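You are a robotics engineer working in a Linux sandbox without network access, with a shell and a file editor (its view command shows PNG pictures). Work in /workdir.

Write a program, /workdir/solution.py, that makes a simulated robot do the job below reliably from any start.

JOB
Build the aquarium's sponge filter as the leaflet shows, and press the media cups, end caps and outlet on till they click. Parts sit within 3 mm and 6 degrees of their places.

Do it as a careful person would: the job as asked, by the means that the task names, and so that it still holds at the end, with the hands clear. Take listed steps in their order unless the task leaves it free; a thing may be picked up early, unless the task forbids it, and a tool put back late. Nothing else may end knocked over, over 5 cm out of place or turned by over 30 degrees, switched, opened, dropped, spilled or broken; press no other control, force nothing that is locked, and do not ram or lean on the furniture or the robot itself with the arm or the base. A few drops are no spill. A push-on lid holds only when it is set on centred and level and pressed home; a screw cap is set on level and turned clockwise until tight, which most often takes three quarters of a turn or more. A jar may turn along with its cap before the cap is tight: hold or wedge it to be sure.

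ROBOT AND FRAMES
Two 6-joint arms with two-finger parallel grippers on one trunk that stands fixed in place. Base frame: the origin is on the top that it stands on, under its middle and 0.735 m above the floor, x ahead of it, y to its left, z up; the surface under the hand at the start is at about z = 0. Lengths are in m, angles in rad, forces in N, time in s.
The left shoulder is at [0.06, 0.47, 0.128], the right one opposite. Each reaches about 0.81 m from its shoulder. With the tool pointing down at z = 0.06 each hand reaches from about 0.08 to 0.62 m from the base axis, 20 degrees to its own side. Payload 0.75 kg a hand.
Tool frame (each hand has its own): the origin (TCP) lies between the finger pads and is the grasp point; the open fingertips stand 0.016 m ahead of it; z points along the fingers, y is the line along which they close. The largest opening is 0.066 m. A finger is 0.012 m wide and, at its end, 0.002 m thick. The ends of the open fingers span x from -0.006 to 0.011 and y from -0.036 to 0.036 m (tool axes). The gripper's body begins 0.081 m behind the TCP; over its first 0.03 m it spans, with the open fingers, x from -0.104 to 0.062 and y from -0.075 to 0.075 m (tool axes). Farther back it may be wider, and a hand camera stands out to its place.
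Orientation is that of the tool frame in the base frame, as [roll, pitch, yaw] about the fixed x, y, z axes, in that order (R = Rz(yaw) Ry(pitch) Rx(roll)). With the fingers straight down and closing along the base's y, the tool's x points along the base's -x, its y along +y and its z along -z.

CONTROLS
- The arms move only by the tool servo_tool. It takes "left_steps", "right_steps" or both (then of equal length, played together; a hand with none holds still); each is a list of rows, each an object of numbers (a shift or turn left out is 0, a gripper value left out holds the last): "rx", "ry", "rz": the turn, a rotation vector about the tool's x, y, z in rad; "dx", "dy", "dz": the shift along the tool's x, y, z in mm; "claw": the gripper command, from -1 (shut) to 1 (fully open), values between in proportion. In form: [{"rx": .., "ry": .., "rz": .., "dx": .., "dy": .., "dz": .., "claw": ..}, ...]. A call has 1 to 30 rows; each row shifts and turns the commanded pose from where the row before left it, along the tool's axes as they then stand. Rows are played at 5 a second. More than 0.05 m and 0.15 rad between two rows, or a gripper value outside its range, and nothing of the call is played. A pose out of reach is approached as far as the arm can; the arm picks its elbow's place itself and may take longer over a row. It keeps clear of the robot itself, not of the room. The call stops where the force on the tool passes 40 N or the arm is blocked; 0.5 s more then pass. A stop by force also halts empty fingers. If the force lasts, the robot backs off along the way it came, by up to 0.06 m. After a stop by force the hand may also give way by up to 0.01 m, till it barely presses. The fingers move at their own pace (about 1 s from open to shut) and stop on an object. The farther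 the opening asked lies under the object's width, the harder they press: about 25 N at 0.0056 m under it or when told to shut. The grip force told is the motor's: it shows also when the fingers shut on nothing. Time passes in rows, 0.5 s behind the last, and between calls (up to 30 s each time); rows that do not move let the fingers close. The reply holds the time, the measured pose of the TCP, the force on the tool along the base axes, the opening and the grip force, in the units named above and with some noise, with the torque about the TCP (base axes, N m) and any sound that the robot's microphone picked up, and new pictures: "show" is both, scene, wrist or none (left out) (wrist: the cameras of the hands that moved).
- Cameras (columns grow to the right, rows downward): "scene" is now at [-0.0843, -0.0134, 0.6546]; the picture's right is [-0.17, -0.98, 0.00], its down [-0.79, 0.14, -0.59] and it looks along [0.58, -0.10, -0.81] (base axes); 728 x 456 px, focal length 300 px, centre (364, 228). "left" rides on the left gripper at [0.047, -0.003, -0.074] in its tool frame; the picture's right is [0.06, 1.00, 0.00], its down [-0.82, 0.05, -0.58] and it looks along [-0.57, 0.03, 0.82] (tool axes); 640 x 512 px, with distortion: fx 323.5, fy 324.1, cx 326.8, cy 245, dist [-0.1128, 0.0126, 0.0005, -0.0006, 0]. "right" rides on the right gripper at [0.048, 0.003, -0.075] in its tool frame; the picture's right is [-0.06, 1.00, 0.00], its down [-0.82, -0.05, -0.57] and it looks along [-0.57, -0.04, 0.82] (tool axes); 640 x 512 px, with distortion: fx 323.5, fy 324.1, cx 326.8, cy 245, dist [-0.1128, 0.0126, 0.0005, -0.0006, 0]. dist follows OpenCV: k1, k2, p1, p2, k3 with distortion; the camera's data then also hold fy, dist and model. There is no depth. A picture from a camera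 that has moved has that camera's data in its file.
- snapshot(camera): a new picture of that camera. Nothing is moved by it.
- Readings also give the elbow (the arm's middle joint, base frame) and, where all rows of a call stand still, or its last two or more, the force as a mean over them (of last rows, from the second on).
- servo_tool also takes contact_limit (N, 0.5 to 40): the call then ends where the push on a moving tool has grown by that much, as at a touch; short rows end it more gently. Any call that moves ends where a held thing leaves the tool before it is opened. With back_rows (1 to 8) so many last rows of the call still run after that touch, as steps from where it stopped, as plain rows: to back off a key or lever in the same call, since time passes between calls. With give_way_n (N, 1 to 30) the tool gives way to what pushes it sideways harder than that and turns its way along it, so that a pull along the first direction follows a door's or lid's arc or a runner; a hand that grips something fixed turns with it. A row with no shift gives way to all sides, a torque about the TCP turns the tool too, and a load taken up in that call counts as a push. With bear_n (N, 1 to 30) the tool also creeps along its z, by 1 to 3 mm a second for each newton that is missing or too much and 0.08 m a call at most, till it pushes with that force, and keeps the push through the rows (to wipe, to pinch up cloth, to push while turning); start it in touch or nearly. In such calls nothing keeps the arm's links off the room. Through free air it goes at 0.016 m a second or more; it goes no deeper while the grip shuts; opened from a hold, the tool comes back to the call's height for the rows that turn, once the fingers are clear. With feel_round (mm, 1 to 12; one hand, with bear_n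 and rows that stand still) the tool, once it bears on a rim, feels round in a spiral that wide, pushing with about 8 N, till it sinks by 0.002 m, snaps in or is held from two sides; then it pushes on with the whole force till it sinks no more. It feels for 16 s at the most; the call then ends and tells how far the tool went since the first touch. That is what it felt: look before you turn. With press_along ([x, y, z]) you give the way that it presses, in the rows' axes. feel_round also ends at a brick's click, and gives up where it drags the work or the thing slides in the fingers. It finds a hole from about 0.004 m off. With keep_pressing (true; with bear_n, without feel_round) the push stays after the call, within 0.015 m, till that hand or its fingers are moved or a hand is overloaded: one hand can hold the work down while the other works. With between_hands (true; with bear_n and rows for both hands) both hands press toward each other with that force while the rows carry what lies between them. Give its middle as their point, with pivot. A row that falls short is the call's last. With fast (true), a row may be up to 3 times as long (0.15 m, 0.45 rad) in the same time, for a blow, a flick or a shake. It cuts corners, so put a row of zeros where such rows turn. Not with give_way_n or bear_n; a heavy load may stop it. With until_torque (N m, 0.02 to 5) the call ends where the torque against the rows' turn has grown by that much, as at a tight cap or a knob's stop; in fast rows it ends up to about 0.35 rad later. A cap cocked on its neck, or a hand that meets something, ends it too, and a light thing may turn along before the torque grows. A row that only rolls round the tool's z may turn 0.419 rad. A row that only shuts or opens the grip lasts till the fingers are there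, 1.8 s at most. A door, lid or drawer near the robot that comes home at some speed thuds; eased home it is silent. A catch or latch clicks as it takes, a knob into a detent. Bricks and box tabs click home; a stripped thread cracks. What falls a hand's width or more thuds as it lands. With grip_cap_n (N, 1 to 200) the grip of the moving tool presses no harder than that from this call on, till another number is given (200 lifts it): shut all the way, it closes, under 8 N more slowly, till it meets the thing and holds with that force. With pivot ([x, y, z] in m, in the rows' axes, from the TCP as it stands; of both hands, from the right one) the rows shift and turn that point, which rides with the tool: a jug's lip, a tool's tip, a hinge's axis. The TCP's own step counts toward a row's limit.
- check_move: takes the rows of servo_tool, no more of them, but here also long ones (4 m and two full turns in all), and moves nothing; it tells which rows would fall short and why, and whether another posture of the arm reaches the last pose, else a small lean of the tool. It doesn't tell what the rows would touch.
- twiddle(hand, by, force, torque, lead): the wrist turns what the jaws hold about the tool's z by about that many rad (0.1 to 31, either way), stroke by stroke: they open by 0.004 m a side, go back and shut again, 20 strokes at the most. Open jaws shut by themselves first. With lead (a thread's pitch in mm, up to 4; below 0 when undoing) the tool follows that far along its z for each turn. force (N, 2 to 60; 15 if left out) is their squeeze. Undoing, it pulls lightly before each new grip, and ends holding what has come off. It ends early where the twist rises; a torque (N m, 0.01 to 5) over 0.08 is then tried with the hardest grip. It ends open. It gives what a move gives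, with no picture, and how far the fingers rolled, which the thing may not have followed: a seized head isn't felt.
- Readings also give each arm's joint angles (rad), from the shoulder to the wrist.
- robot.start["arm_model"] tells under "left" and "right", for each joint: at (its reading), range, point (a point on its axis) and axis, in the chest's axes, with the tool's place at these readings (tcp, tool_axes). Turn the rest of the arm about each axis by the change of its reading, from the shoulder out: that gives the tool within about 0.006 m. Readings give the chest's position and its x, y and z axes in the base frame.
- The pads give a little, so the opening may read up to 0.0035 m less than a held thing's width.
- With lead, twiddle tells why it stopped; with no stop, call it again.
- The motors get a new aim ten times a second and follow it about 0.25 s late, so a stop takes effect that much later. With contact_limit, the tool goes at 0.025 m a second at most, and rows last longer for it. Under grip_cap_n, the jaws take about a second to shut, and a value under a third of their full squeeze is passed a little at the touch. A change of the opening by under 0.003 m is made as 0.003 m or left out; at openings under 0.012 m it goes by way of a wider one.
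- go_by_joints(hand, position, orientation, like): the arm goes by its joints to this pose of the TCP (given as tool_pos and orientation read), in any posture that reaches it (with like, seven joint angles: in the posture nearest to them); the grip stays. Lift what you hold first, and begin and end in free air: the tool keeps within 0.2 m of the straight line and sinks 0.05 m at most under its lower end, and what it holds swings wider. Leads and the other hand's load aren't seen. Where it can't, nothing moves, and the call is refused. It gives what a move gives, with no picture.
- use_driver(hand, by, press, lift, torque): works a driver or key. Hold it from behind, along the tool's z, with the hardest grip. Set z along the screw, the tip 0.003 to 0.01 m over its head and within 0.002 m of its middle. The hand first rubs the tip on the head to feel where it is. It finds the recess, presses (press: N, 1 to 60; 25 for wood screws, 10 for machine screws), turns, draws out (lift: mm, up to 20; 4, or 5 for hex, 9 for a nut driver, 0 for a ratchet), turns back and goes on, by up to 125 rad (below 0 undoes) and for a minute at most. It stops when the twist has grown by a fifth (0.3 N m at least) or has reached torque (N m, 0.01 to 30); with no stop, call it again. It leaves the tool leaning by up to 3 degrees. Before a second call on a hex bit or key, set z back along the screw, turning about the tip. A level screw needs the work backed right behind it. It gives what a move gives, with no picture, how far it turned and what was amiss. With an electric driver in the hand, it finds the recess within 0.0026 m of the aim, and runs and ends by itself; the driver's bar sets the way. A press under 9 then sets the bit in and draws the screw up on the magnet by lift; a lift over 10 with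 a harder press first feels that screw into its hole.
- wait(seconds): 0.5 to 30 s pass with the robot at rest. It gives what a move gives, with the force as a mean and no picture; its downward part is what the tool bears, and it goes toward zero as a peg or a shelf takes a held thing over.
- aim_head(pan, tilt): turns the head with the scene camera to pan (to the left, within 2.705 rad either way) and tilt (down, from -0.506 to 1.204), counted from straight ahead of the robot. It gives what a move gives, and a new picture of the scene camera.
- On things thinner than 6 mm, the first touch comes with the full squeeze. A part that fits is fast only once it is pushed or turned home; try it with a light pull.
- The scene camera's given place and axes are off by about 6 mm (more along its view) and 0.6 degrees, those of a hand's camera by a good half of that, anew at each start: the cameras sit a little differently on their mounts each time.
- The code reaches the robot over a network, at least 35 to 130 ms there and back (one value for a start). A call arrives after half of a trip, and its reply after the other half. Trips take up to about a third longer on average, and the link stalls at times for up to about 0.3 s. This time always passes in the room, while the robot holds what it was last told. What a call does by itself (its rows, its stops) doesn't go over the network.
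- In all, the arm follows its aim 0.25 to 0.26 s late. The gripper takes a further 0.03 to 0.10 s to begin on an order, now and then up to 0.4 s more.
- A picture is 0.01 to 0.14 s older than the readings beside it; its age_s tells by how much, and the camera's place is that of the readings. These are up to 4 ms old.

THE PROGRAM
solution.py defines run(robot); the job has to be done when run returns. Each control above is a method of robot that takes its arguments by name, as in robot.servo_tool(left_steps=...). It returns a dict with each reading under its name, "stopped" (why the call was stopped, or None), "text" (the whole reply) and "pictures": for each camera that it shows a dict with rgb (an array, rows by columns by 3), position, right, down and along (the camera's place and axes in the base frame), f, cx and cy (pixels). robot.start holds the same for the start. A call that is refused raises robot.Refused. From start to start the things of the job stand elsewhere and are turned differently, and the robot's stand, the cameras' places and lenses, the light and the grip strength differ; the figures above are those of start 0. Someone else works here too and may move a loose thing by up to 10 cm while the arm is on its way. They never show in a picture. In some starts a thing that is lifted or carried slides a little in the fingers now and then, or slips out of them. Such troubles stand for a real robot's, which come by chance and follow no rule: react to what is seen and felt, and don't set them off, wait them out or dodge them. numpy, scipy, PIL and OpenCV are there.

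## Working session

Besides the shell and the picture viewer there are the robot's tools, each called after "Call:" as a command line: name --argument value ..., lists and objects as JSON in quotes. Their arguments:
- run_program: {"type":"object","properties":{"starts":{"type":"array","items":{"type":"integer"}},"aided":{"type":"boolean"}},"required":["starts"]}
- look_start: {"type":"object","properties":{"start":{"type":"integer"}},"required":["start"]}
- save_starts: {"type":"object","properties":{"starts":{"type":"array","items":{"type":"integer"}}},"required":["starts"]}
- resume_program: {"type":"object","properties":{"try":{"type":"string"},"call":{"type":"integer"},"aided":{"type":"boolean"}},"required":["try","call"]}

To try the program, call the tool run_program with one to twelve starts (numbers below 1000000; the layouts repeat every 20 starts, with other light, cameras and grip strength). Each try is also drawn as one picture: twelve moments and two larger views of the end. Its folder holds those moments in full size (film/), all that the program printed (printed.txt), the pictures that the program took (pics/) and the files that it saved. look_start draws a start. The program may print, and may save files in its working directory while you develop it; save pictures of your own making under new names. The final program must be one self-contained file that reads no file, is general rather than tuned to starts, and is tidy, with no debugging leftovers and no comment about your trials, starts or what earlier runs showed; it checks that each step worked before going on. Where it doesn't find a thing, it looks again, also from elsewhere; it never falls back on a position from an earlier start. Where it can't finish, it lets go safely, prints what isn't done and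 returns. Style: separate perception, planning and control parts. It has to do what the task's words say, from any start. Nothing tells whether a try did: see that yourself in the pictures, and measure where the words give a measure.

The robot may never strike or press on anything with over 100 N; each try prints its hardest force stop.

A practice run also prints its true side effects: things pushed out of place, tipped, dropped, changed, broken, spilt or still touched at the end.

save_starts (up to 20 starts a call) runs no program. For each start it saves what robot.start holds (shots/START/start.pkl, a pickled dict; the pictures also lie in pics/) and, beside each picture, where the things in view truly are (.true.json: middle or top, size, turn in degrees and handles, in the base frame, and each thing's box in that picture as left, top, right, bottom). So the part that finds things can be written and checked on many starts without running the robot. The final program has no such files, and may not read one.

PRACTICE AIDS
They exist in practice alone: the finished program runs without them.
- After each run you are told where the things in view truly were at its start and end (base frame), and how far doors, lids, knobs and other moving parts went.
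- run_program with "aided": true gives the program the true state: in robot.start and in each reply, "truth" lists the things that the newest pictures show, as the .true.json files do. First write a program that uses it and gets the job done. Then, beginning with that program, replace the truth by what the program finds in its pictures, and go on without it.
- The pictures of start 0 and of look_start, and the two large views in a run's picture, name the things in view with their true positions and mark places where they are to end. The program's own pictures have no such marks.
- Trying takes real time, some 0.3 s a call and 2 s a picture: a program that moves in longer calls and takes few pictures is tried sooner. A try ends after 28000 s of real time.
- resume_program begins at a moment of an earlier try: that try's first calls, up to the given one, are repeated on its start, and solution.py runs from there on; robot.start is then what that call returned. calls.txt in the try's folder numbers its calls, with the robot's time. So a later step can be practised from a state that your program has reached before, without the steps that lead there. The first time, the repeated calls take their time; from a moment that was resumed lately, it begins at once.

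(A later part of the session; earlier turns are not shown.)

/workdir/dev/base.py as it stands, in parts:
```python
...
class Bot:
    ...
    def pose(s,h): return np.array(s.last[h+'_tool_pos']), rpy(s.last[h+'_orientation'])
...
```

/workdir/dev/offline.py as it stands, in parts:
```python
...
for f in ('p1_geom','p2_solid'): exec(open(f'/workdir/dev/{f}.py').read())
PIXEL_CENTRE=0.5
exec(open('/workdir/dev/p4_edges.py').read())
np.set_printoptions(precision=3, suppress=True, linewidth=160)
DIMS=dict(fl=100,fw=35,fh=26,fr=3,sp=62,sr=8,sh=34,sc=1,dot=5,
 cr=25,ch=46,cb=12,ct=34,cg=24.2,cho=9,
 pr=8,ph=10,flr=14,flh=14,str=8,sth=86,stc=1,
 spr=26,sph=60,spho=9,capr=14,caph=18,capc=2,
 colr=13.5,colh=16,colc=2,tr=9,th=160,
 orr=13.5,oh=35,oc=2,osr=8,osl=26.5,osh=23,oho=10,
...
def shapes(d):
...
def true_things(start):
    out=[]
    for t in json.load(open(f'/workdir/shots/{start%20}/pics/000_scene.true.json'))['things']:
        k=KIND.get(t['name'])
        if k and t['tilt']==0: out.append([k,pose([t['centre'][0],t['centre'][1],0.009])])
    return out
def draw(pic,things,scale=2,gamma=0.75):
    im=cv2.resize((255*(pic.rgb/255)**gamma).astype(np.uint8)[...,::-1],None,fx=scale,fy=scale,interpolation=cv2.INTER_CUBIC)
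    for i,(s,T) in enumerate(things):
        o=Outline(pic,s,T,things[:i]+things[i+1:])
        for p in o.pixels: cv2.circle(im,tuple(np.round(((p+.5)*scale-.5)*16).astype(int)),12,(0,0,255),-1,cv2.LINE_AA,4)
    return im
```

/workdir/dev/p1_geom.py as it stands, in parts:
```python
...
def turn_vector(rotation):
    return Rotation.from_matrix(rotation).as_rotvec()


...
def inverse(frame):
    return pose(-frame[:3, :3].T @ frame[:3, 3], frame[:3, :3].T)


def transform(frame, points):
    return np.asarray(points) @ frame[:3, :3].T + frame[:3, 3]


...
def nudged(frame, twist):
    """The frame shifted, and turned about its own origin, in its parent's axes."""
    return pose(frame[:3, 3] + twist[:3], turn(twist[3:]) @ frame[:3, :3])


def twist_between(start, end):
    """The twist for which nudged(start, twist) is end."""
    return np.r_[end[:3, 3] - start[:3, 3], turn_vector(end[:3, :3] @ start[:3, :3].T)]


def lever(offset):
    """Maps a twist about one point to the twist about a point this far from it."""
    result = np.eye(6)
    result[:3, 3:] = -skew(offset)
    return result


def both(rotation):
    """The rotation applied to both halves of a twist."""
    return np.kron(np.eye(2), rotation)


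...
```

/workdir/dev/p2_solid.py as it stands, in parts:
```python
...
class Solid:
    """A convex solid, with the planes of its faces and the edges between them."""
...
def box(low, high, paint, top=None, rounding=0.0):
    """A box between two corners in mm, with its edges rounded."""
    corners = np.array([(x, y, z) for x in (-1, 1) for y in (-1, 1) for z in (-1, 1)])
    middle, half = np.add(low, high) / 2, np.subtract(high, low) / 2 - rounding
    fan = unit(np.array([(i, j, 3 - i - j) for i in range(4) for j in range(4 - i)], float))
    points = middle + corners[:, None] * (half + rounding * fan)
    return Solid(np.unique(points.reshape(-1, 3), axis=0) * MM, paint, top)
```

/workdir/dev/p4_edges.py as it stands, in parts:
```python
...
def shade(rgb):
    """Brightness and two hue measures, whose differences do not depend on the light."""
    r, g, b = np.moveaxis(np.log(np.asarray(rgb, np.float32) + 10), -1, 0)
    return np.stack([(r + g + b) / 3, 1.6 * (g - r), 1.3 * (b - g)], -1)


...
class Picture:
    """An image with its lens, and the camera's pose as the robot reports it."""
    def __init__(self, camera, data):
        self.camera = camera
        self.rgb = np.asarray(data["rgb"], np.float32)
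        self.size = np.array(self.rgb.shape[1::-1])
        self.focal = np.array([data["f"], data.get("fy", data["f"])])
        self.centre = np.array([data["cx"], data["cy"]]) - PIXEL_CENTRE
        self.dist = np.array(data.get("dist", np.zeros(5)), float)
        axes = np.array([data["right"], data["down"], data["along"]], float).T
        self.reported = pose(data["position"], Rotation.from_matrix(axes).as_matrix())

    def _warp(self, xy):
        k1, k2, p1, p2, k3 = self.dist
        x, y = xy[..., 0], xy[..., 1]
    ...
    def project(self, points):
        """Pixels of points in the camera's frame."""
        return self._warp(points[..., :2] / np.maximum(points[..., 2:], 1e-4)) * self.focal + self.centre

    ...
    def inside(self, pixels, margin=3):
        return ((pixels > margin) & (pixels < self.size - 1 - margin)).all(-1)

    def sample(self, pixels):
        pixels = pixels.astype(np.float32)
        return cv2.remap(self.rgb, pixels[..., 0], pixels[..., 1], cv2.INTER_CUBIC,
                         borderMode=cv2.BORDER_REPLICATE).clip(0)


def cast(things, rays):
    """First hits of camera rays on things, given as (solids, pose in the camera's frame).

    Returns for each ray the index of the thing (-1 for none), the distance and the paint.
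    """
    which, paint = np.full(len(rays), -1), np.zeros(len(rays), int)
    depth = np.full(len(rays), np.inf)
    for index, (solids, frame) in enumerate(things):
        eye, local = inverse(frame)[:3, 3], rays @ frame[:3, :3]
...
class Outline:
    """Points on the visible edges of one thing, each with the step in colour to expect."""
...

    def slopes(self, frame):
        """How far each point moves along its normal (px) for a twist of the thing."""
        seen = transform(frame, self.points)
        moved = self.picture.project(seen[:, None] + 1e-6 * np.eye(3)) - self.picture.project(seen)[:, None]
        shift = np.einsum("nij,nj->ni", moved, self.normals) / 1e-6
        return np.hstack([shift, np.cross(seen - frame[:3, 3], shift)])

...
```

View /tmp/a.png

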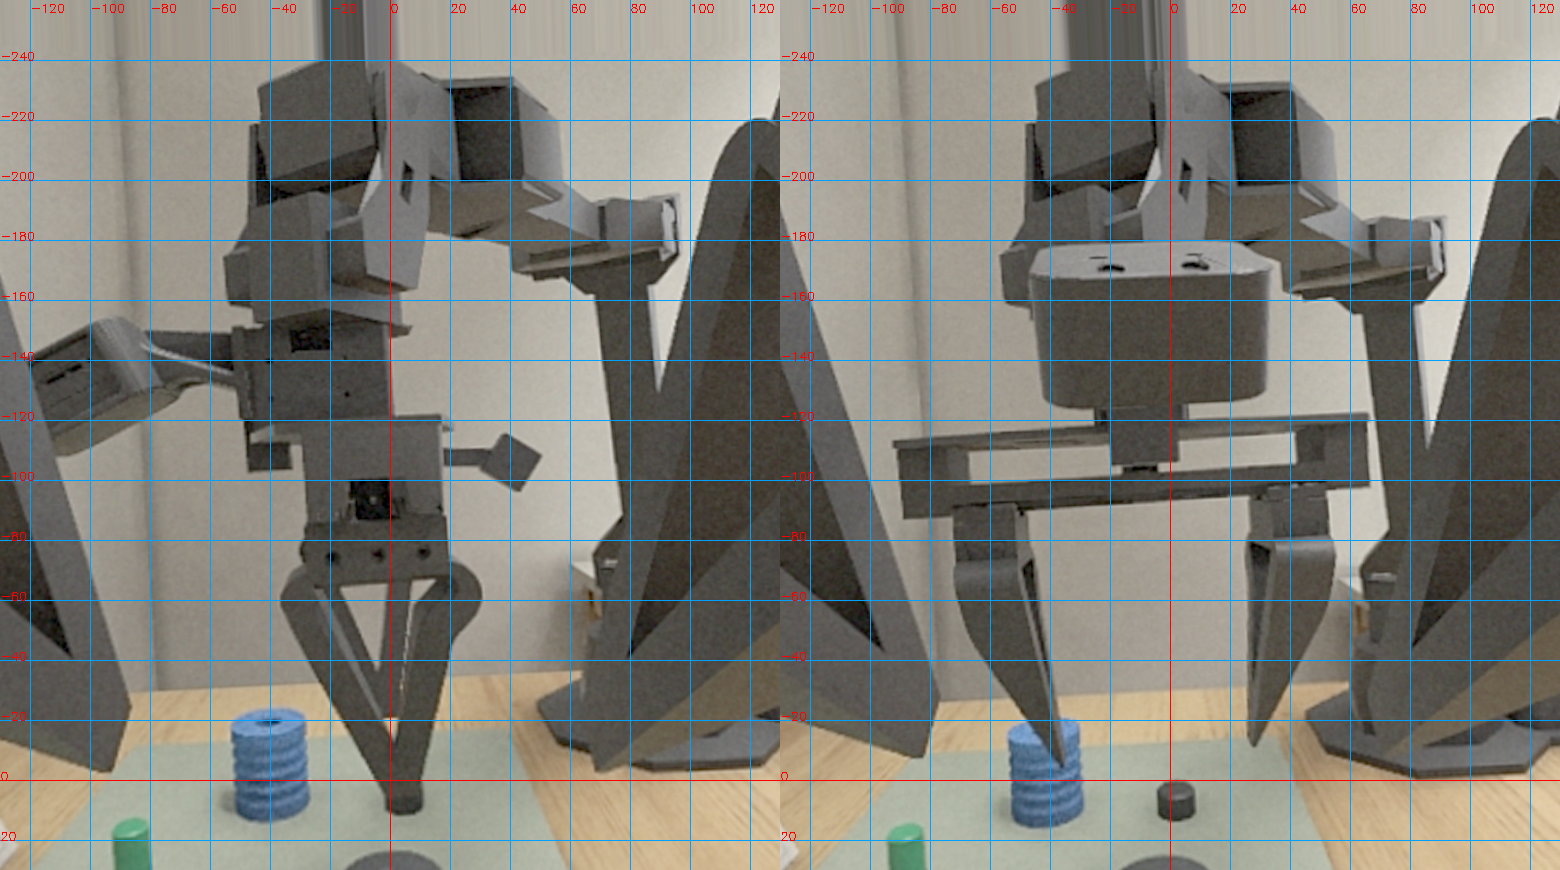

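```bash
cd /workdir; python3 - <<'EOF'
s=open('dev/p4_edges.py').read()
s=s.replace('''        self.reported = pose(data["position"], Rotation.from_matrix(axes).as_matrix())
''','''        self.reported = pose(data["position"], Rotation.from_matrix(axes).as_matrix())
        self.shades = shade(self.rgb)
        self._gradients = {}
''')
s=s.replace('''                         borderMode=cv2.BORDER_REPLICATE).clip(0)
''','''                         borderMode=cv2.BORDER_REPLICATE).clip(0)

    def gradients(self, blur):
        """Slopes of the shades to the right and downward, scaled to the height of a step."""
        if blur not in self._gradients:
            smooth = cv2.GaussianBlur(self.shades, (0, 0), blur) * (2.5 * np.hypot(blur, 0.8) / 8)
            slopes = np.stack([cv2.Sobel(smooth, -1, 1, 0), cv2.Sobel(smooth, -1, 0, 1)], 2)
            slopes[[0, -1]] = slopes[:, [0, -1]] = 0
            self._gradients[blur] = slopes
        return self._gradients[blur]
''')
i=s.index('    def slopes(self, frame):')
s=s[:i]+'''    def motion(self, frame):
        """How each point moves in the picture (px) for a twist of the thing: n x 2 x 6."""
        seen = transform(frame, self.points)
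        moved = self.picture.project(seen[:, None] + 1e-6 * np.eye(3)) - self.picture.project(seen)[:, None]
        shift = moved.transpose(0, 2, 1) / 1e-6
        return np.concatenate([shift, np.cross((seen - frame[:3, 3])[:, None], shift)], 2)

    def _likeness(self, found, step):
        """From 0 to 1: how well steps of shade found in the picture answer the expected ones."""
        size = np.linalg.norm(step, axis=-1)
        along = (found * step).sum(-1) / size
        agree = along / (np.linalg.norm(found, axis=-1) + 0.03)
        return np.tanh(np.clip(along, 0, None) / (0.45 * size)) * np.clip(2 * agree - 0.7, 0, 1)

    def rate(self, moves, chosen, blur):
        """Mean likeness of the chosen points under each of many trial moves (trials x n x 2)."""
        at = np.clip(np.rint(self.pixels[chosen] + moves), 0, self.picture.size - 1).astype(int)
        slopes = self.picture.gradients(blur)[at[..., 1], at[..., 0]]
        n = self.normals[chosen, :, None].astype(np.float32)
        across = slopes[:, :, 0] * n[:, 0] + slopes[:, :, 1] * n[:, 1]
        askew = slopes[:, :, 0] * n[:, 1] - slopes[:, :, 1] * n[:, 0]
        a2, b2 = (across ** 2).sum(-1), (askew ** 2).sum(-1)
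        return (self._likeness(across, self.step[chosen]) * (a2 / (a2 + 2 * b2 + 1e-6))).mean(1)

    def search(self, reach):
        """Likeness of the edges found along each normal, and their exact offsets (px)."""
        offsets = np.arange(-2 * reach - 6, 2 * reach + 7) / 2
        line = self.pixels[:, None] + offsets[:, None] * self.normals[:, None]
        side = self.normals[:, None, ::-1] * (1, -1)
        profile = sum(self.picture.sample(line + s * side) for s in (-1, 0, 1)) / 3
        tones = ndimage.uniform_filter1d(shade(profile), 3, axis=1)
        likeness = self._likeness(np.roll(tones, -3, 1) - np.roll(tones, 3, 1), self.step[:, None])
        rise = np.roll(profile, -3, 1) - np.roll(profile, 3, 1)
        slope = ndimage.gaussian_filter1d(profile, 1.3, axis=1, order=1)
        before, here, after = ((np.roll(slope, s, 1) * rise).sum(2) for s in (1, 0, -1))
        peak = (here > 0) & (here >= before) & (here > after)
        exact = offsets + 0.25 * (before - after) / np.minimum(before - 2 * here + after, -1e-6)
        return (likeness * peak * self.picture.inside(line, 1))[:, 6:-6], exact[:, 6:-6]


class Match:
    """The pose of a thing in the camera's frame, fitted to the picture's edges.

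    It starts from an expected pose and its covariance.  `quality` is the share of the
    outline that was found; `info` and `pull` are the normal equations of the edges alone.
    """

    def __init__(self, picture, solids, frame, covariance, others):
        self.frame, self.quality, self.count = frame, 0.0, 0
        self.info, self.pull, self.surprise = np.zeros((6, 6)), np.zeros(6), 0.0
        covariance = covariance + np.diag([0.1 * MM] * 3 + [0.1 * DEG] * 3) ** 2
        prior = np.linalg.inv(covariance)
        outline = Outline(picture, solids, frame, others)
        if len(outline) < FEWEST_EDGE_POINTS:
            return
        self.frame = nudged(frame, self._rough(outline, frame, np.linalg.cholesky(covariance)))
        for reach, widths in ((5, (3.0, 2.0, 1.4, 1.0)), (3, (1.4, 1.0, 0.7, 0.7))):
            outline = Outline(picture, solids, self.frame, others)
            if len(outline) < FEWEST_EDGE_POINTS:
                self.quality = 0.0
                return
            self._refine(outline, prior, twist_between(self.frame, frame), reach, widths)
        miss = twist_between(frame, self.frame)
        self.surprise = np.sqrt(miss @ prior @ miss)

    @staticmethod
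    def _rough(outline, frame, root):
        """The best of many random twists, narrowed down from blurred to sharp edges."""
        random = np.random.default_rng(0)
        chosen = np.unique(np.linspace(0, len(outline) - 1, 70).astype(int))
        motion = (outline.motion(frame)[chosen] @ root).reshape(-1, 6)
        _, sizes, modes = np.linalg.svd(motion / np.sqrt(len(chosen)), full_matrices=False)
        if sizes[0] < 0.7:
            return np.zeros(6)
        motion = (motion @ modes.T).astype(np.float32)
        blurs = (4, 2, 1) if sizes[0] > 8 else (2, 1) if sizes[0] > 2 else (1,)
        count = int(np.clip(12 * np.prod(1 + 1.2 * sizes / blurs[0]), 200, 5000))
        trials = random.normal(size=(count, 6)) * np.where(sizes > blurs[0] / 3, 1.35, 0)
        for blur in blurs + (1,):
            moves = (trials.astype(np.float32) @ motion.T).reshape(len(trials), -1, 2)
            merit = outline.rate(moves, chosen, blur) - 0.004 * (trials ** 2).sum(1)
            best = trials[np.argsort(-merit)[:20]]
            jitter = random.normal(size=(25, 20, 6)) * np.minimum(0.6 * blur / sizes, 0.6)
            trials = np.vstack([best, (best + jitter).reshape(-1, 6)])
        return root @ modes.T @ best[0]

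    def _refine(self, outline, prior, to_expected, reach, widths):
        """Robust least squares on the edges near the outline."""
        likeness, offsets = outline.search(reach)
        slopes = np.einsum("nk,nkj->nj", outline.normals, outline.motion(self.frame))
        twist, rows = np.zeros(6), np.arange(len(outline))
        for width in widths:
            misses = offsets - (slopes @ twist)[:, None]
            weights = likeness * np.exp(-0.5 * (misses / width) ** 2)
            pick = weights.argmax(1)
            weight, offset = weights[rows, pick], offsets[rows, pick]
            weighted = slopes.T * (weight / EDGE_NOISE ** 2)
            self.info, pull = weighted @ slopes, weighted @ offset
            twist = np.linalg.solve(self.info + prior, pull + prior @ to_expected)
        self.frame, self.pull = nudged(self.frame, twist), pull - self.info @ twist
        self.quality, self.count = np.minimum(weight / 0.5, 1).mean(), len(outline)
        self.outline, self.weight, self.offset = outline, weight, offset
'''
open('dev/p4_edges.py','w').write(s)
s=open('dev/offline.py').read()
s=s.replace("PIXEL_CENTRE=0.5","""PIXEL_CENTRE=0.5; FEWEST_EDGE_POINTS=12; EDGE_NOISE=0.6
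_S=Solid.__init__
def _init(self,points,paint,top=None):
    _S(self,points,paint,top); self.pts=np.asarray(points,float)
Solid.__init__=_init""")
s+='''
FING=dict(tz=13,tx0=-4,tx1=7,ty=1.5,mz=-30,mx0=-19,mx1=21,my0=3,my1=16,bz=-60,bx0=-24,bx1=24,by0=5,by1=27,kx=21,kz=-45,kr=10,ky0=4,ky1=26,my2=16)
def finger(d,s):
    P=[(x,s*y,d['tz']) for x in (d['tx0'],d['tx1']) for y in (0,d['ty'])]
    P+=[(d['mx0'],s*d['my0'],d['mz']),(d['mx0'],s*d['my2'],d['mz']),(d['mx1'],s*d['my0'],d['mz']),(d['mx1'],s*d['my1'],d['mz'])]
    Q=P[4:]+[(x,s*y,d['bz']) for x in (d['bx0'],d['bx1']) for y in (d['by0'],d['by1'])]
    K=[(d['kx']+d['kr']*np.cos(a),s*y,d['kz']+d['kr']*np.sin(a)) for a in np.arange(16)*np.pi/8 for y in (d['ky0'],d['ky1'])]
    return [Solid(np.array(p)*MM,'finger') for p in (P,Q,K)]
def tool_of(o,h): return pose(o[h+'_tool_pos'],Rotation.from_euler('xyz',o[h+'_orientation']).as_matrix())
def sample_anchor(solids,points):
    """for each 3D sample: solid index, vertex a, vertex b, fraction"""
    best=np.full(len(points),1e9); out=np.zeros((len(points),4))
    for k,s in enumerate(solids):
        a,b=s.ends[:,0],s.ends[:,1]; d=b-a
        t=np.clip(((points[:,None]-a)*d).sum(2)/(d*d).sum(1),0,1)
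        e=np.linalg.norm(points[:,None]-a-t[...,None]*d,axis=2); j=e.argmin(1); r=np.arange(len(points)); m=e[r,j]<best
        ia=np.linalg.norm(a[j][:,None]-s.pts,axis=2).argmin(1); ib=np.linalg.norm(b[j][:,None]-s.pts,axis=2).argmin(1)
        out[m]=np.c_[np.full(len(r),k),ia,ib,t[r,j]][m]; best[m]=e[r,j][m]
    return out
def anchor_points(solids,A):
    P=np.zeros((len(A),3))
    for k,s in enumerate(solids):
        m=A[:,0]==k; t=A[m,3:]
        P[m]=s.pts[A[m,1].astype(int)]*(1-t)+s.pts[A[m,2].astype(int)]*t
    return P
'''
s=s.replace("def box","def box")
open('dev/offline.py','w').write(s)
s=open('dev/p2_solid.py').read()
s=s.replace("Solid(np.unique(points.reshape(-1, 3), axis=0) * MM, paint, top)","Solid(points.reshape(-1, 3) * MM, paint, top)")
open('dev/p2_solid.py','w').write(s)
EOF
cat > dev/fit_finger.py <<'EOF'
exec(open('/workdir/dev/offline.py').read())
data=[]
L=pickle.load(open('/workdir/runs/006_start0/log.pkl','rb'))
for t,o in L:
    if t=='fing':
        for c,d in o['pictures'].items(): data.append(((0,c),Picture(c,d),tool_of(o,c),o[c+'_width']))
for i in range(20):
    o=pickle.load(open(f'/workdir/shots/{i}/start.pkl','rb'))
    for c in ('left','right'): data.append(((i,c),Picture(c,o['pictures'][c]),tool_of(o,c),o[c+'_width']))
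mount={}
for k,p,T,w in data: mount.setdefault(k,inverse(p.reported)@T)
nom=dict(mount); keys=list(mount); names=list(FING); d=dict(FING)
for k in keys[:6]: print(k,inverse(nom[k])[:3,3]*1000,np.degrees(turn_vector(nom[k][:3,:3])))
def hand(d,w):
    out=[]
    for s in (-1,1):
        for so in finger(d,s): out.append(Solid(so.pts+[0,s*w/2,0],'finger'))
    return out
prior=np.diag([2.5*MM]*3+[0.35*DEG]*3)**2
for it in range(9):
    N=len(names)+6*len(keys); H=np.zeros((N,N)); g=np.zeros(N); qs=[];res=[]
    pert=[{**d,n:d[n]+0.01} for n in names]; cache={}
    for k,p,T,w in data:
        w=round(w,4)
        if w not in cache: cache[w]=(hand(d,w),[hand(e,w) for e in pert])
        S,Sp=cache[w]
        cov=lever(np.array([0,0,0.09]))@prior@lever(np.array([0,0,0.09])).T
        if it<2:
            m=Match(p,S,mount[k],cov,[]); mount[k]=m.frame
        o=Outline(p,S,mount[k],[]); like,off=o.search(10 if it<4 else 3); width=[6,5,4,3,2,1.5,1,1,1][it]
        W=like*np.exp(-.5*(off/width)**2); j=W.argmax(1); r=np.arange(len(j)); wt=W[r,j]; of=off[r,j]; qs.append(np.mean(wt>0.3)); res+=list(of[wt>0.3])
        wt=wt*np.where(o.points[:,2]>-0.03,1,0.1)*(3 if k[0]==0 else 1)
        Jp=np.einsum('nk,nkj->nj',o.normals,o.motion(mount[k])); A=sample_anchor(S,o.points)
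        u0=p.project(transform(mount[k],anchor_points(S,A)))
        Jd=np.array([((p.project(transform(mount[k],anchor_points(e,A)))-u0)*o.normals).sum(1)/0.01 for e in Sp]).T
        idx=np.r_[np.arange(len(names)),len(names)+6*keys.index(k)+np.arange(6)]; J=np.c_[Jd,Jp]
        H[np.ix_(idx,idx)]+=J.T*wt@J; g[idx]+=J.T*wt@of
    for i,k in enumerate(keys):
        idx=len(names)+6*i+np.arange(6); Lv=lever(nom[k][:3,3]); Pi=np.linalg.inv(Lv@prior@Lv.T)
        H[np.ix_(idx,idx)]+=Pi; g[idx]+=Pi@twist_between(mount[k],nom[k])
    for i,n in enumerate(names): H[i,i]+=1/4+0.3; g[i]+=(FING[n]-d[n])/4
    x=np.linalg.solve(H,g)
    for i,n in enumerate(names): d[n]+=x[i]
    for i,k in enumerate(keys): mount[k]=nudged(mount[k],x[len(names)+6*i:][:6])
    print(it,np.mean(qs),np.min(qs),np.std(res))
print({n:round(float(v),2) for n,v in d.items()})
E=np.array([twist_between(inverse(nom[k]),inverse(mount[k])) for k in keys])*np.r_[[1000]*3,[1/DEG]*3]
print(E.mean(0),E.std(0)); print(E[:6])
ims=[draw(p,[(hand(d,w),mount[k])],1,0.55) for k,p,T,w in [data[i] for i in (0,2,3,5,20,31)]]
cv2.imwrite('/tmp/a.png',np.vstack([np.hstack(ims[:3]),np.hstack(ims[3:])])[:, :])
EOF
time python3 dev/fit_finger.py
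```

```text
(0, 'right') [ 48.063   2.621 -75.08 ] [ 26.938  28.544 -90.167]
(0, 'left') [ 47.227  -3.011 -73.543] [ 28.035  26.477 -83.595]
(1, 'left') [ 47.856  -2.182 -74.206] [ 27.988  26.54  -83.697]
(1, 'right') [ 47.363   2.326 -74.812] [ 26.883  28.597 -90.217]
(2, 'left') [ 48.05   -3.103 -74.412] [ 28.144  26.393 -83.597]
(2, 'right') [ 47.328   3.218 -74.877] [ 26.881  28.525 -90.188]
0 0.7142883004017685 0.3117408906882591 3.066528349885307
1 0.7783138333307639 0.3458333333333333 1.540963363209895
2 0.7733329239907529 0.28879310344827586 1.1808784277976547
3 0.7710667609511479 0.3017241379310345 0.7776636467875029
4 0.7541266368834538 0.24369747899159663 0.4852620789106287
5 0.746733613117373 0.14285714285714285 0.34701749104057555
6 0.7362105571989301 0.06611570247933884 0.24082961000216885
7 0.7335045240047647 0.028925619834710745 0.21595145206257493
8 0.7324022071295341 0.024793388429752067 0.20590312972795663
{'tz': 17.12, 'tx0': -2.59, 'tx1': 7.39, 'ty': 1.59, 'mz': -31.61, 'mx0': -20.18, 'mx1': 17.23, 'my0': 4.89, 'my1': 22.8, 'bz': -60.22, 'bx0': -30.15, 'bx1': 22.37, 'by0': 7.66, 'by1': 30.05, 'kx': 23.51, 'kz': -47.9, 'kr': 8.58, 'ky0': 4.03, 'ky1': 25.79, 'my2': 16.0}
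[ 0.35  -0.557  0.014  0.022 -0.003  0.019] [2.82  1.995 3.888 0.243 0.199 0.219]
[[-0.972 -0.096  6.063  0.146  0.23   0.182]
 [ 5.528 -3.367 -6.013 -0.434 -0.021  0.027]
 [-1.959 -0.881  4.299 -0.197  0.146 -0.202]
 [ 1.356 -0.521 -4.041  0.083  0.209  0.241]
 [ 1.057 -0.945 -5.155 -0.318  0.204  0.16 ]
 [-5.041  1.281  3.246  0.059 -0.166  0.579]]
real	0m33.844s
user	0m31.475s
sys	0m3.506s
```

View /tmp/a.png

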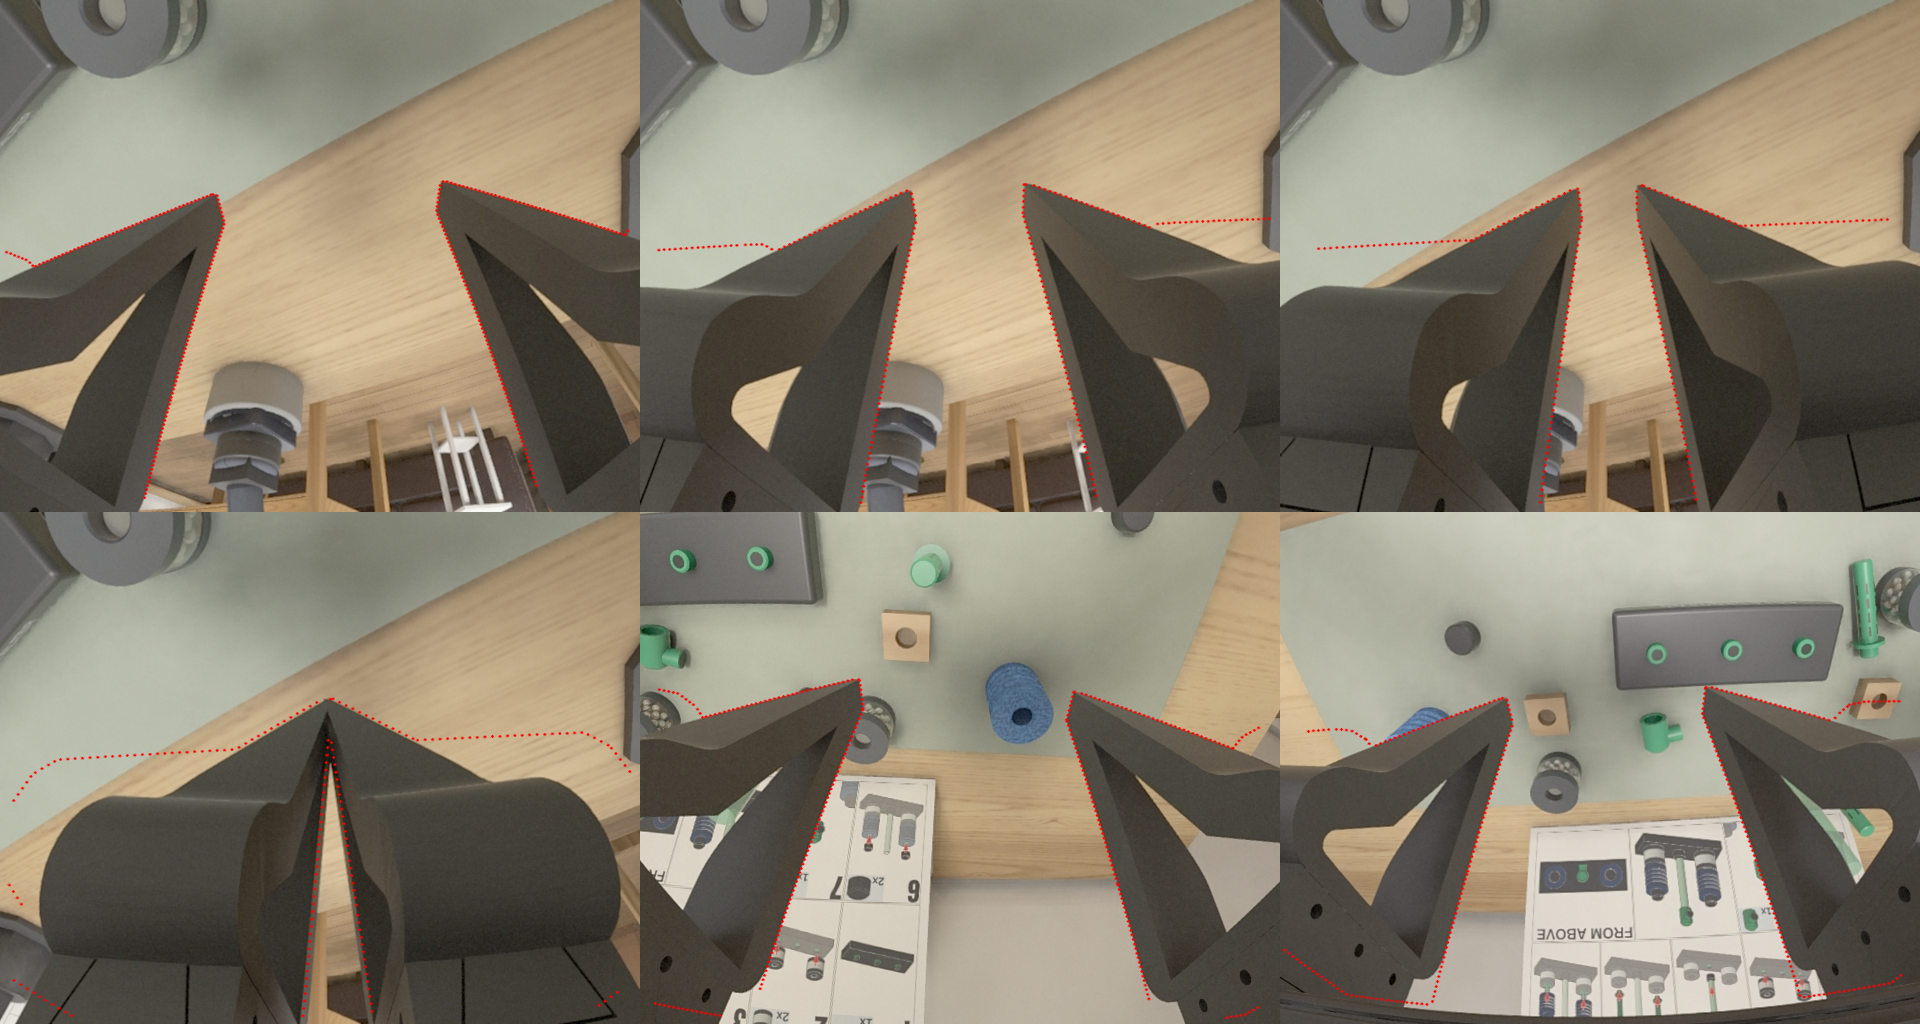

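```bash
cd /workdir; sed -i "s/^FING=.*/FING=dict(tz=16,tx0=-2.6,tx1=7.4,ty=1.6,mz=-36,mx0=-22,mx1=19,my0=5.3,my1=24.5,bz=-75,bx0=-33,bx1=20,by0=8,by1=30,kx=21.5,kz=-52.5,kr=9,ky0=6,ky1=28,my2=20)/" dev/offline.py
sed -i 's/if it<2:/if it<4:/; s/prior=np.diag(\[2.5\*MM\]\*3/prior=np.diag([2.5*MM,2.5*MM,4*MM]/; s/m=Match(p,S,mount\[k\],cov,\[\]); mount\[k\]=m.frame/m=Match(p,[S[0],S[3]],nom[k],cov,[([S[1],S[2],S[4],S[5]],nom[k])]); mount[k]=m.frame if k[0] or w>0.06 else mount[k]/' dev/fit_finger.py
cat >> dev/fit_finger.py <<'EOF'
E=np.array([(inverse(nom[k])[:3,:3].T@(inverse(mount[k])[:3,3]-inverse(nom[k])[:3,3])) for k in keys])*1000
print(E.mean(0),E.std(0)); print(np.round(qs,2))
print([(round(float(p.focal[0])),p.centre.round().tolist()) for k,p,T,w in data[12:30]])
EOF
python3 dev/fit_finger.py | tail -18;  python3 -c "
import cv2; im=cv2.imread('/tmp/a.png'); cv2.imwrite('/tmp/a.png',cv2.resize(im,None,fx=.7,fy=.7,interpolation=cv2.INTER_AREA))"
```

```text
3 0.9245861144739627 0.6118721461187214 0.6405936515355511
4 0.911325442543782 0.3824884792626728 0.4320821828610075
5 0.9012488762581184 0.27699530516431925 0.3414874554488858
6 0.8863241592619556 0.12558139534883722 0.2512349149355721
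7 0.8830682238027145 0.0761904761904762 0.23221878444913438
8 0.879888985872321 0.0821256038647343 0.22302339246329198
{'tz': 16.62, 'tx0': -2.41, 'tx1': 7.58, 'ty': 1.58, 'mz': -36.57, 'mx0': -21.59, 'mx1': 18.19, 'my0': 5.33, 'my1': 25.13, 'bz': -74.31, 'bx0': -34.92, 'bx1': 19.71, 'by0': 9.15, 'by1': 29.12, 'kx': 16.08, 'kz': -50.0, 'kr': 10.92, 'ky0': 6.53, 'ky1': 30.53, 'my2': 20.0}
[ 0.538 -0.552 -0.492  0.024 -0.003  0.022] [2.834 1.985 3.888 0.24  0.204 0.218]
[[-0.778 -0.154  5.564  0.116  0.228  0.162]
 [ 5.775 -3.275 -6.467 -0.402 -0.062  0.064]
 [-1.793 -0.876  3.79  -0.195  0.161 -0.199]
 [ 1.529 -0.531 -4.572  0.079  0.221  0.237]
 [ 1.243 -0.897 -5.659 -0.311  0.202  0.188]
 [-4.881  1.258  2.713  0.052 -0.148  0.569]]
[-0.539 -0.184 -0.73 ] [1.975 1.979 4.387]
[0.94 1.   0.92 0.89 0.87 0.33 0.94 0.93 0.88 0.72 0.63 0.08 0.88 0.99 0.91 0.93 0.9  0.96 0.92 0.87 0.92 0.97 0.92 0.97 0.94 0.85 0.98 0.9  0.84 0.89 0.94
 0.83 0.94 0.91 0.92 0.91 0.96 0.87 0.88 0.98 0.83 0.92 0.98 0.92 0.82 0.86 0.92 0.87 0.97 0.97 0.99 0.9 ]
[(324, [326.0, 244.0]), (324, [326.0, 244.0]), (324, [326.0, 244.0]), (324, [326.0, 244.0]), (324, [326.0, 244.0]), (324, [326.0, 244.0]), (324, [326.0, 244.0]), (324, [326.0, 244.0]), (324, [326.0, 244.0]), (324, [326.0, 244.0]), (324, [326.0, 244.0]), (324, [326.0, 244.0]), (324, [326.0, 244.0]), (324, [326.0, 244.0]), (324, [326.0, 244.0]), (324, [326.0, 244.0]), (324, [326.0, 244.0]), (324, [326.0, 244.0])]
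```

View /tmp/a.png

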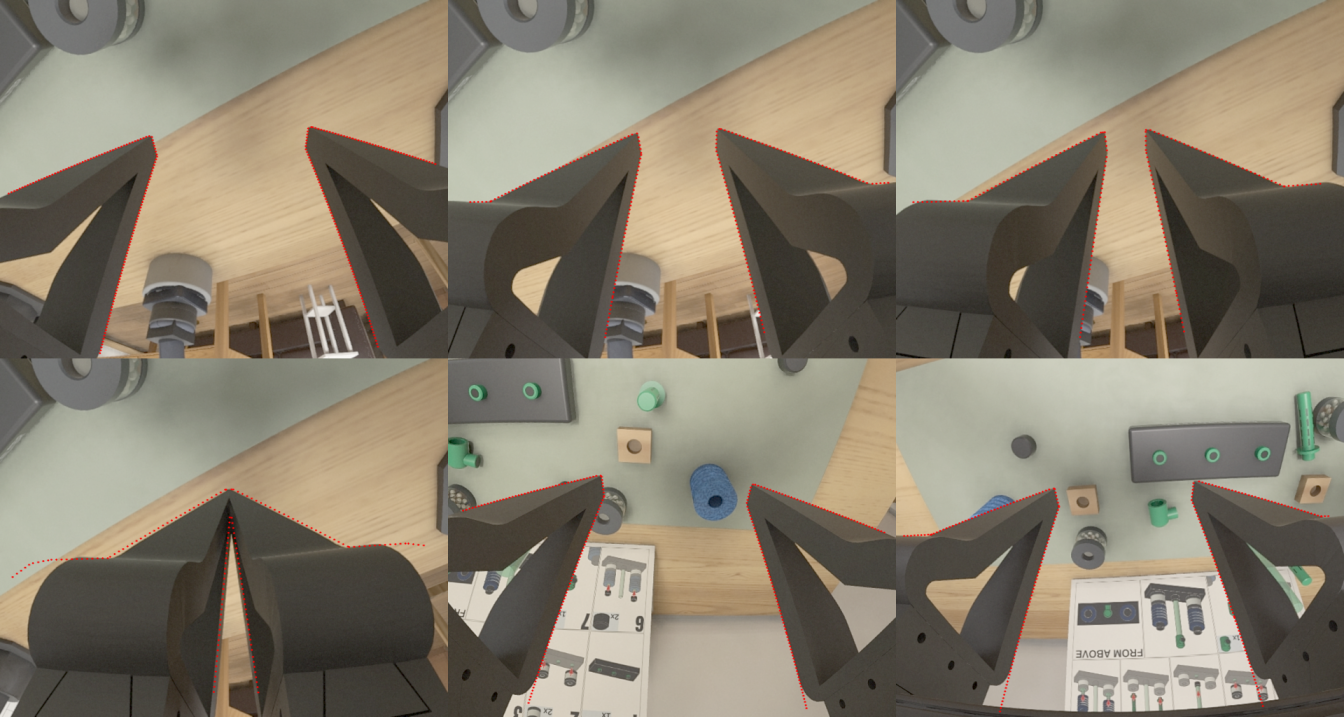

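```bash
cd /workdir; sed -i "s/^FING=.*/FING=dict(tz=16.6,tx0=-2.4,tx1=7.6,ty=1.6,mz=-36.6,mx0=-21.6,mx1=18.2,my0=5.3,my1=25.1,bz=-74,bx0=-35,bx1=19.7,by0=9.1,by1=29,kx=16.1,kz=-50,kr=10.9,ky0=6.5,ky1=30.5,my2=20)/" dev/offline.py
cat > dev/ba1.py <<'EOF'
exec(open('/workdir/dev/offline.py').read())
def hand(w): return [Solid(so.pts+[0,s*w/2,0],'finger') for s in (-1,1) for so in finger(FING,s)]
HAND=hand(0.0659); S=shapes(DIMS); views=[]
for run,start in (('004',0),('005',0),('005',5),('005',7),('005',13)):
    L=pickle.load(open(f'/workdir/runs/{run}_start{start}/log.pkl','rb')); st=pickle.load(open(f'/workdir/shots/{start}/start.pkl','rb'))
    mount={}
    for c in ('left','right'):
        p=Picture(c,st['pictures'][c]); nom=inverse(p.reported)@tool_of(st,c); Lv=lever(nom[:3,3])
        m=Match(p,[HAND[0],HAND[3]],nom,Lv@np.diag([2*MM,2*MM,4.4*MM]+[.22*DEG]*3)**2@Lv.T,[([HAND[i] for i in (1,2,4,5)],nom)]); mount[c]=m.frame
    foot=[T for k,T in true_things(start) if k=='foot'][0]
    for t,o in L:
        for c,d in o.get('pictures',{}).items():
            if c=='scene' or t=='start': continue
            p=Picture(c,d); F=inverse(p.reported)@foot; Lv=lever(F[:3,3]-mount[c][:3,3])
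            m=Match(p,S['foot'],F,Lv@np.diag([8*MM]*3+[3*DEG]*3)**2@Lv.T,[(HAND,mount[c])])
            C=foot@inverse(m.frame); e=twist_between(tool_of(o,c),C@mount[c])
            if start in (0,) or m.quality<0.6: print(start,c[0],t,round(m.quality,2),m.count,(e[:3]*1000).round(1),np.degrees(e[3:]).round(1))
            views.append(dict(start=start,cam=c,tag=t,data=d,o={k:v for k,v in o.items() if k!='pictures'},C=C,q=m.quality,n=m.count,mount=mount[c],model=st['arm_model'][c]))
pickle.dump(views,open('/tmp/views.pkl','wb'))
EOF
time python3 dev/ba1.py
```

```text
0 r foot* 0.57 373 [-10.   -0.8   5.1] [ 1.2 -1.2  5.3]
0 r foot* 0.68 371 [-13.2   0.9   1.8] [-1.6 -2.7  3.5]
0 r foot* 0.67 312 [-7.6 -8.5 13.7] [-0.6 -0.8  3.9]
0 r foot* 0.75 296 [0.3 0.2 8.2] [ 0.5 -0.5  4.3]
0 r foot* 0.7 392 [-12.7  -2.5  -4. ] [-2.2 -2.4  3.8]
0 r cup* 0.67 179 [-12.3  -1.4   2.2] [-1.5 -3.6  2.5]
0 r cup* 0.57 172 [ 2.5 -5.9  1.1] [-0.6 -4.3  2.3]
0 r cap* 0.0 0 [-2.2 -0.5  5.2] [ 0.2 -0.1  0.3]
0 r cap* 0.0 0 [-0.3  0.8  5.6] [ 0.2 -0.1  0.2]
0 r sponge* 0.53 54 [-3.2 -7.9  9.1] [-0.  -0.7  3.7]
0 r strainer* 0.75 215 [1.3 1.6 9.7] [-1.5  0.1  4.5]
0 r strainer* 0.58 234 [ 2.1 -6.8  6. ] [-1.4 -2.8  1.9]
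0 r outlet* 0.7 116 [  2.6   4.6 -10.2] [0.9 3.6 4.4]
0 l foot* 0.72 355 [-9.4 -0.2  3.5] [ 2.  -8.1  0.5]
0 l foot* 0.75 298 [-6.2 -5.2  5.2] [ 4.1 -6.2  0. ]
0 l tube* 0.75 167 [-8.9 -0.6 -0.8] [ 2.3 -3.6 -3.1]
0 l tube* 0.0 0 [ 7.9 -3.5 -0.2] [-0.1  0.3 -0.3]
0 r cal 0.6 369 [-9.8  7.6 11.1] [-2.2 -0.2  3.7]
0 r cal 0.64 382 [-8.2  3.6 13.5] [0.4 0.8 4.4]
0 r cal 0.74 388 [-2.7  0.7  7.7] [0.4 1.1 4.6]
0 r cal 0.71 340 [-0.3 -0.1  8. ] [0.4 1.6 4.6]
0 r cal 0.72 299 [ 1.9 -5.8  6.5] [1.5 2.3 4.6]
0 r cal 0.76 305 [ 1.5 -1.5  8. ] [ 0.7 -0.6  4.2]
0 r cal 0.64 328 [-6.9  0.8 12.6] [-2.5 -1.2  2.6]
0 r cal 0.7 272 [-6.3 -7.  12.3] [-0.5 -1.1  4. ]
0 r cal 0.76 325 [-6.2  4.4 11.2] [-1.5 -0.2  4.1]
0 r cal 0.64 402 [-9.8  1.9  4.5] [-2.2 -2.8  2.7]
0 r cal 0.66 291 [-9.1 -9.5 12.2] [-2.  -1.2  3.1]
0 r cal 0.63 394 [-12.4  -5.2  -1. ] [-0.6 -3.5  4.7]
0 r cal 0.68 409 [-12.8  -0.3   1. ] [-0.8 -2.1  4.6]
0 r cal 0.75 194 [-6.3 -8.3 16. ] [-0.1 -0.3  3.7]
0 r cal 0.67 192 [-2.2  1.4 -5.9] [3.3 0.9 3.7]
0 r cal 0.79 223 [-16.2  -0.2   1.4] [-1.1 -1.9  3.7]
0 l cal 0.58 383 [-6.4 13.2  2.1] [ 3.5 -2.2  1.3]
0 l cal 0.72 331 [-4.  -4.6 15.8] [ 3.3 -4.7  0. ]
0 l cal 0.74 318 [-1.2 -1.6  6.7] [ 4.7 -5.9  0.2]
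0 l cal 0.76 320 [4.6 6.5 5.3] [ 3.1 -3.9 -0.5]
0 l cal 0.71 321 [6.9 0.4 6.9] [ 4.5 -3.2 -0.6]
0 l cal 0.77 317 [-0.4  1.1 -1. ] [ 4.4 -2.9 -1.8]
0 l cal 0.63 306 [-6.1  7.1 12. ] [ 3.9 -3.3 -1.2]
0 l cal 0.66 277 [-3.2 -8.8 13.5] [ 6.7 -3.2  0.6]
0 l cal 0.71 305 [ 5.9 -5.9 11.7] [ 5.5 -1.9  0.2]
0 l cal 0.65 381 [-10.3  -3.7   2.4] [ 2.2 -7.4 -1.5]
0 l cal 0.64 273 [-4.2  0.9  5.8] [ 2.1 -4.9 -1.5]
0 l cal 0.67 359 [-8.  -0.5  4.8] [ 0.8 -8.2 -1.7]
0 l cal 0.67 421 [-7.9 -2.9  5.3] [ 2.  -8.5  0.2]
0 l cal 0.75 194 [-0.6 10.3 12.5] [ 4.9 -2.3 -1.1]
0 l cal 0.64 189 [ -4.8  -0.8 -15.8] [ 2.9 -1.6 -0.5]
0 l cal 0.79 169 [-6.9 -2.5 -4.1] [ 2.3 -8.4 -0.7]
7 r cal 0.58 397 [-8.  12.9 11.5] [-0.3 -2.7  1.2]
7 l cal 0.52 362 [2.3 2.3 6.7] [-1.3  3.4 -0.6]
13 r cal 0.58 331 [-9.2  5.7 14.4] [-2.2 -0.7 -3.1]
real	0m14.747s
user	0m28.529s
sys	0m0.582s
```

```bash
cd /workdir; cat > dev/ba2.py <<'EOF'
import os; os.environ['OMP_NUM_THREADS']='1'; os.environ['OPENBLAS_NUM_THREADS']='1'
exec(open('/workdir/dev/offline.py').read())
def hand(w): return [Solid(so.pts+[0,s*w/2,0],'finger') for s in (-1,1) for so in finger(FING,s)]
HAND=hand(0.0659)
if os.path.exists('/tmp/ba.pkl'): views,world,d=pickle.load(open('/tmp/ba.pkl','rb')); d={**DIMS,**d}
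else:
    views=[v for v in pickle.load(open('/tmp/views.pkl','rb')) if v['tag']=='cal' and v['start']!=13 or v['tag']=='foot*']
    world={s:true_things(s) for s in (0,5,7)}; d=dict(DIMS)
kinds=sys.argv[1].split(','); widths=list(map(float,sys.argv[2].split(',')))
for a in sys.argv[3:]: d[a.split('=')[0]]=float(a.split('=')[1])
truth={s:true_things(s) for s in world}
names=list(d); objs=[(s,i) for s in world for i in range(len(world[s]))]
for it,width in enumerate(widths):
    S=shapes(d); dep={}
    for n in names:
        Sp=shapes({**d,n:d[n]+0.01})
        for k in S:
            if any(np.abs(a.pts-b.pts).max()>0 for a,b in zip(S[k],Sp[k])): dep.setdefault(k,[]).append((names.index(n),Sp[k]))
    nd=len(names)+3; no=6*len(objs); N=nd+no+6*len(views); H=np.zeros((N,N)); g=np.zeros(N); stat={}
    for vi,v in enumerate(views):
        p=Picture(v['cam'],v['data']); Ci=inverse(v['C']); th=[(S[k],Ci@T) for k,T in world[v['start']]]+[(HAND,v['mount'])]
        for i,(k,T) in enumerate(world[v['start']]):
            if k not in kinds: continue
            F=th[i][1]; o=Outline(p,S[k],F,th[:i]+th[i+1:])
            if len(o)<12: continue
            like,off=o.search(int(2*width+2)); W=like*np.exp(-.5*(off/width)**2); j=W.argmax(1); r=np.arange(len(j)); wt=W[r,j]; of=off[r,j]
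            stat.setdefault(k,[]).append((wt,of))
            Jp=np.einsum('nk,nkj->nj',o.normals,o.motion(F))@both(Ci[:3,:3]); Jc=-Jp@lever(T[:3,3]-v['C'][:3,3])
            A=sample_anchor(S[k],o.points); u0=p.project(transform(F,anchor_points(S[k],A)))
            Jd=np.array([((p.project(transform(F,anchor_points(e,A)))-u0)*o.normals).sum(1)/0.01 for _,e in dep.get(k,[])]).reshape(-1,len(o)).T
            lum=np.sign(o.step[:,0])*(np.abs(o.step[:,0])>0.5)
            J=np.c_[Jd,o.normals,lum,Jp,Jc]; idx=np.r_[[a for a,_ in dep.get(k,[])],nd-3+np.arange(3),nd+6*objs.index((v['start'],i))+np.arange(6),nd+no+6*vi+np.arange(6)].astype(int)
            H[np.ix_(idx,idx)]+=J.T*wt@J*2; g[idx]+=J.T*wt@of*2
    for i,n in enumerate(names): H[i,i]+=1/4 if n not in('fl','fw') else 1e6
    H[nd-3:nd,nd-3:nd]+=np.eye(3)*(10 if os.environ.get('FREE') else 1e9)
    for j,(s,i) in enumerate(objs):
        k,T=world[s][i]; idx=nd+6*j+np.arange(6); sg=np.array([.3e-3,.3e-3,1e-6,1e-6,1e-6,1e-2 if k in('foot','block') else 1e-6]); T0=truth[s][i][1] if i<len(truth[s]) else T
        if i>=len(truth[s]): sg[:2]=5e-3
        if k=='outlet': sg[2:]=[1e-3,.05,.05,.05]
        H[idx,idx]+=1/sg**2; g[idx]+=twist_between(T,T0)/sg**2
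    for vi in range(len(views)): idx=nd+no+6*vi+np.arange(6); H[idx,idx]+=1/np.array([.01]*3+[.05]*3)**2
    x=np.linalg.solve(H,g)
    for i,n in enumerate(names): d[n]+=x[i]
    for j,(s,i) in enumerate(objs): world[s][i][1]=nudged(world[s][i][1],x[nd+6*j:][:6])
    for vi,v in enumerate(views): v['C']=nudged(v['C'],x[nd+no+6*vi:][:6])
    print(width,x[nd-3:nd],' '.join(f"{k}:{np.mean(w>.3):.2f}/{np.sqrt(np.average(o**2,weights=w+1e-9)):.2f}" for k in stat for w,o in [map(np.concatenate,zip(*stat[k]))]))
print({n:round(float(v),2) for n,v in d.items() if abs(v-DIMS[n])>1e-3})
if not os.environ.get('FREE'): pickle.dump((views,world,d),open('/tmp/ba.pkl','wb'))
EOF
rm -f /tmp/ba.pkl; time python3 dev/ba2.py foot 4,3,2,1.5,1; python3 dev/ba2.py foot,cup,strainer,sponge,cap,tube,board 4,3,2,1.5,1,1
cat > dev/show_ba.py <<'EOF'
exec(open('/workdir/dev/offline.py').read())
HAND=[Solid(so.pts+[0,s*0.0659/2,0],'finger') for s in (-1,1) for so in finger(FING,s)]
views,world,d=pickle.load(open('/tmp/ba.pkl','rb')); S=shapes(d); ims=[]
for i in map(int,sys.argv[2:]):
    v=views[i]; p=Picture(v['cam'],v['data']); Ci=inverse(v['C'])
    x0,y0,x1,y1=map(int,sys.argv[1].split(',')); s=int(round(1600/(x1-x0)/ (1 if len(sys.argv)<5 else 2)))
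    ims.append(cv2.rotate(draw(p,[(S[k],Ci@T) for k,T in world[v['start']]]+[(HAND,v['mount'])],s)[y0*s:y1*s,x0*s:x1*s],cv2.ROTATE_180))
cv2.imwrite('/tmp/a.png',np.vstack(ims) if len(ims)<3 else np.vstack([np.hstack(ims[i:i+2]) for i in range(0,len(ims),2)]))
EOF
python3 dev/show_ba.py 0,20,640,260 4 13
```

```text
4.0 [-0.  0. -0.] foot:0.90/190.35
3.0 [ 0. -0. -0.] foot:0.96/97.13
2.0 [ 0.  0. -0.] foot:0.95/136.75
1.5 [ 0.  0. -0.] foot:0.94/142.87
1.0 [ 0.  0. -0.] foot:0.91/298.68
{'fl': 100.01, 'fw': 34.98, 'fh': 23.49, 'fr': 5.17, 'sp': 64.19, 'sr': 7.93, 'sh': 33.98, 'sc': 1.31, 'dot': 4.86}
4.0 [-0. -0. -0.] strainer:0.86/70.10 sponge:0.89/94.13 tube:0.89/200.24 cup:0.90/200.69 foot:0.97/132.35 cap:0.90/342.84
3.0 [-0. -0. -0.] strainer:0.91/208.88 sponge:0.96/0.67 tube:0.94/668.96 cup:0.92/277.36 foot:0.97/112.79 cap:0.97/0.85
2.0 [-0. -0. -0.] strainer:0.91/341.64 sponge:0.96/0.47 tube:0.94/195.20 cup:0.90/272.60 foot:0.96/84.72 cap:0.99/0.45
1.5 [-0. -0. -0.] strainer:0.91/393.29 sponge:0.96/0.41 tube:0.94/468.38 cup:0.88/250.97 foot:0.94/102.57 cap:0.99/0.33
1.0 [-0. -0. -0.] strainer:0.90/185.21 sponge:0.95/324.24 tube:0.91/441.42 cup:0.84/410.21 foot:0.90/176.60 cap:0.99/0.26
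1.0 [-0.  0. -0.] strainer:0.91/145.29 sponge:0.95/39.91 tube:0.91/404.65 cup:0.85/440.88 foot:0.90/104.48 cap:0.99/0.23
{'fl': 100.02, 'fw': 34.94, 'fh': 23.96, 'fr': 5.08, 'sp': 64.21, 'sr': 7.93, 'sh': 34.28, 'sc': 1.29, 'dot': 4.86, 'cr': 25.02, 'ch': 45.81, 'cb': 16.1, 'ct': 33.87, 'cg': 25.52, 'cho': 7.65, 'pr': 7.76, 'ph': 11.35, 'flr': 13.89, 'flh': 15.05, 'str': 7.89, 'sth': 86.02, 'stc': 0.95, 'spr': 25.61, 'sph': 59.97, 'spho': 7.88, 'capr': 13.76, 'caph': 17.66, 'capc': 1.65, 'colr': 13.29, 'colh': 19.68, 'colc': 3.61, 'tr': 8.67, 'th': 159.75}
real	0m27.085s
user	0m26.614s
sys	0m0.464s
```

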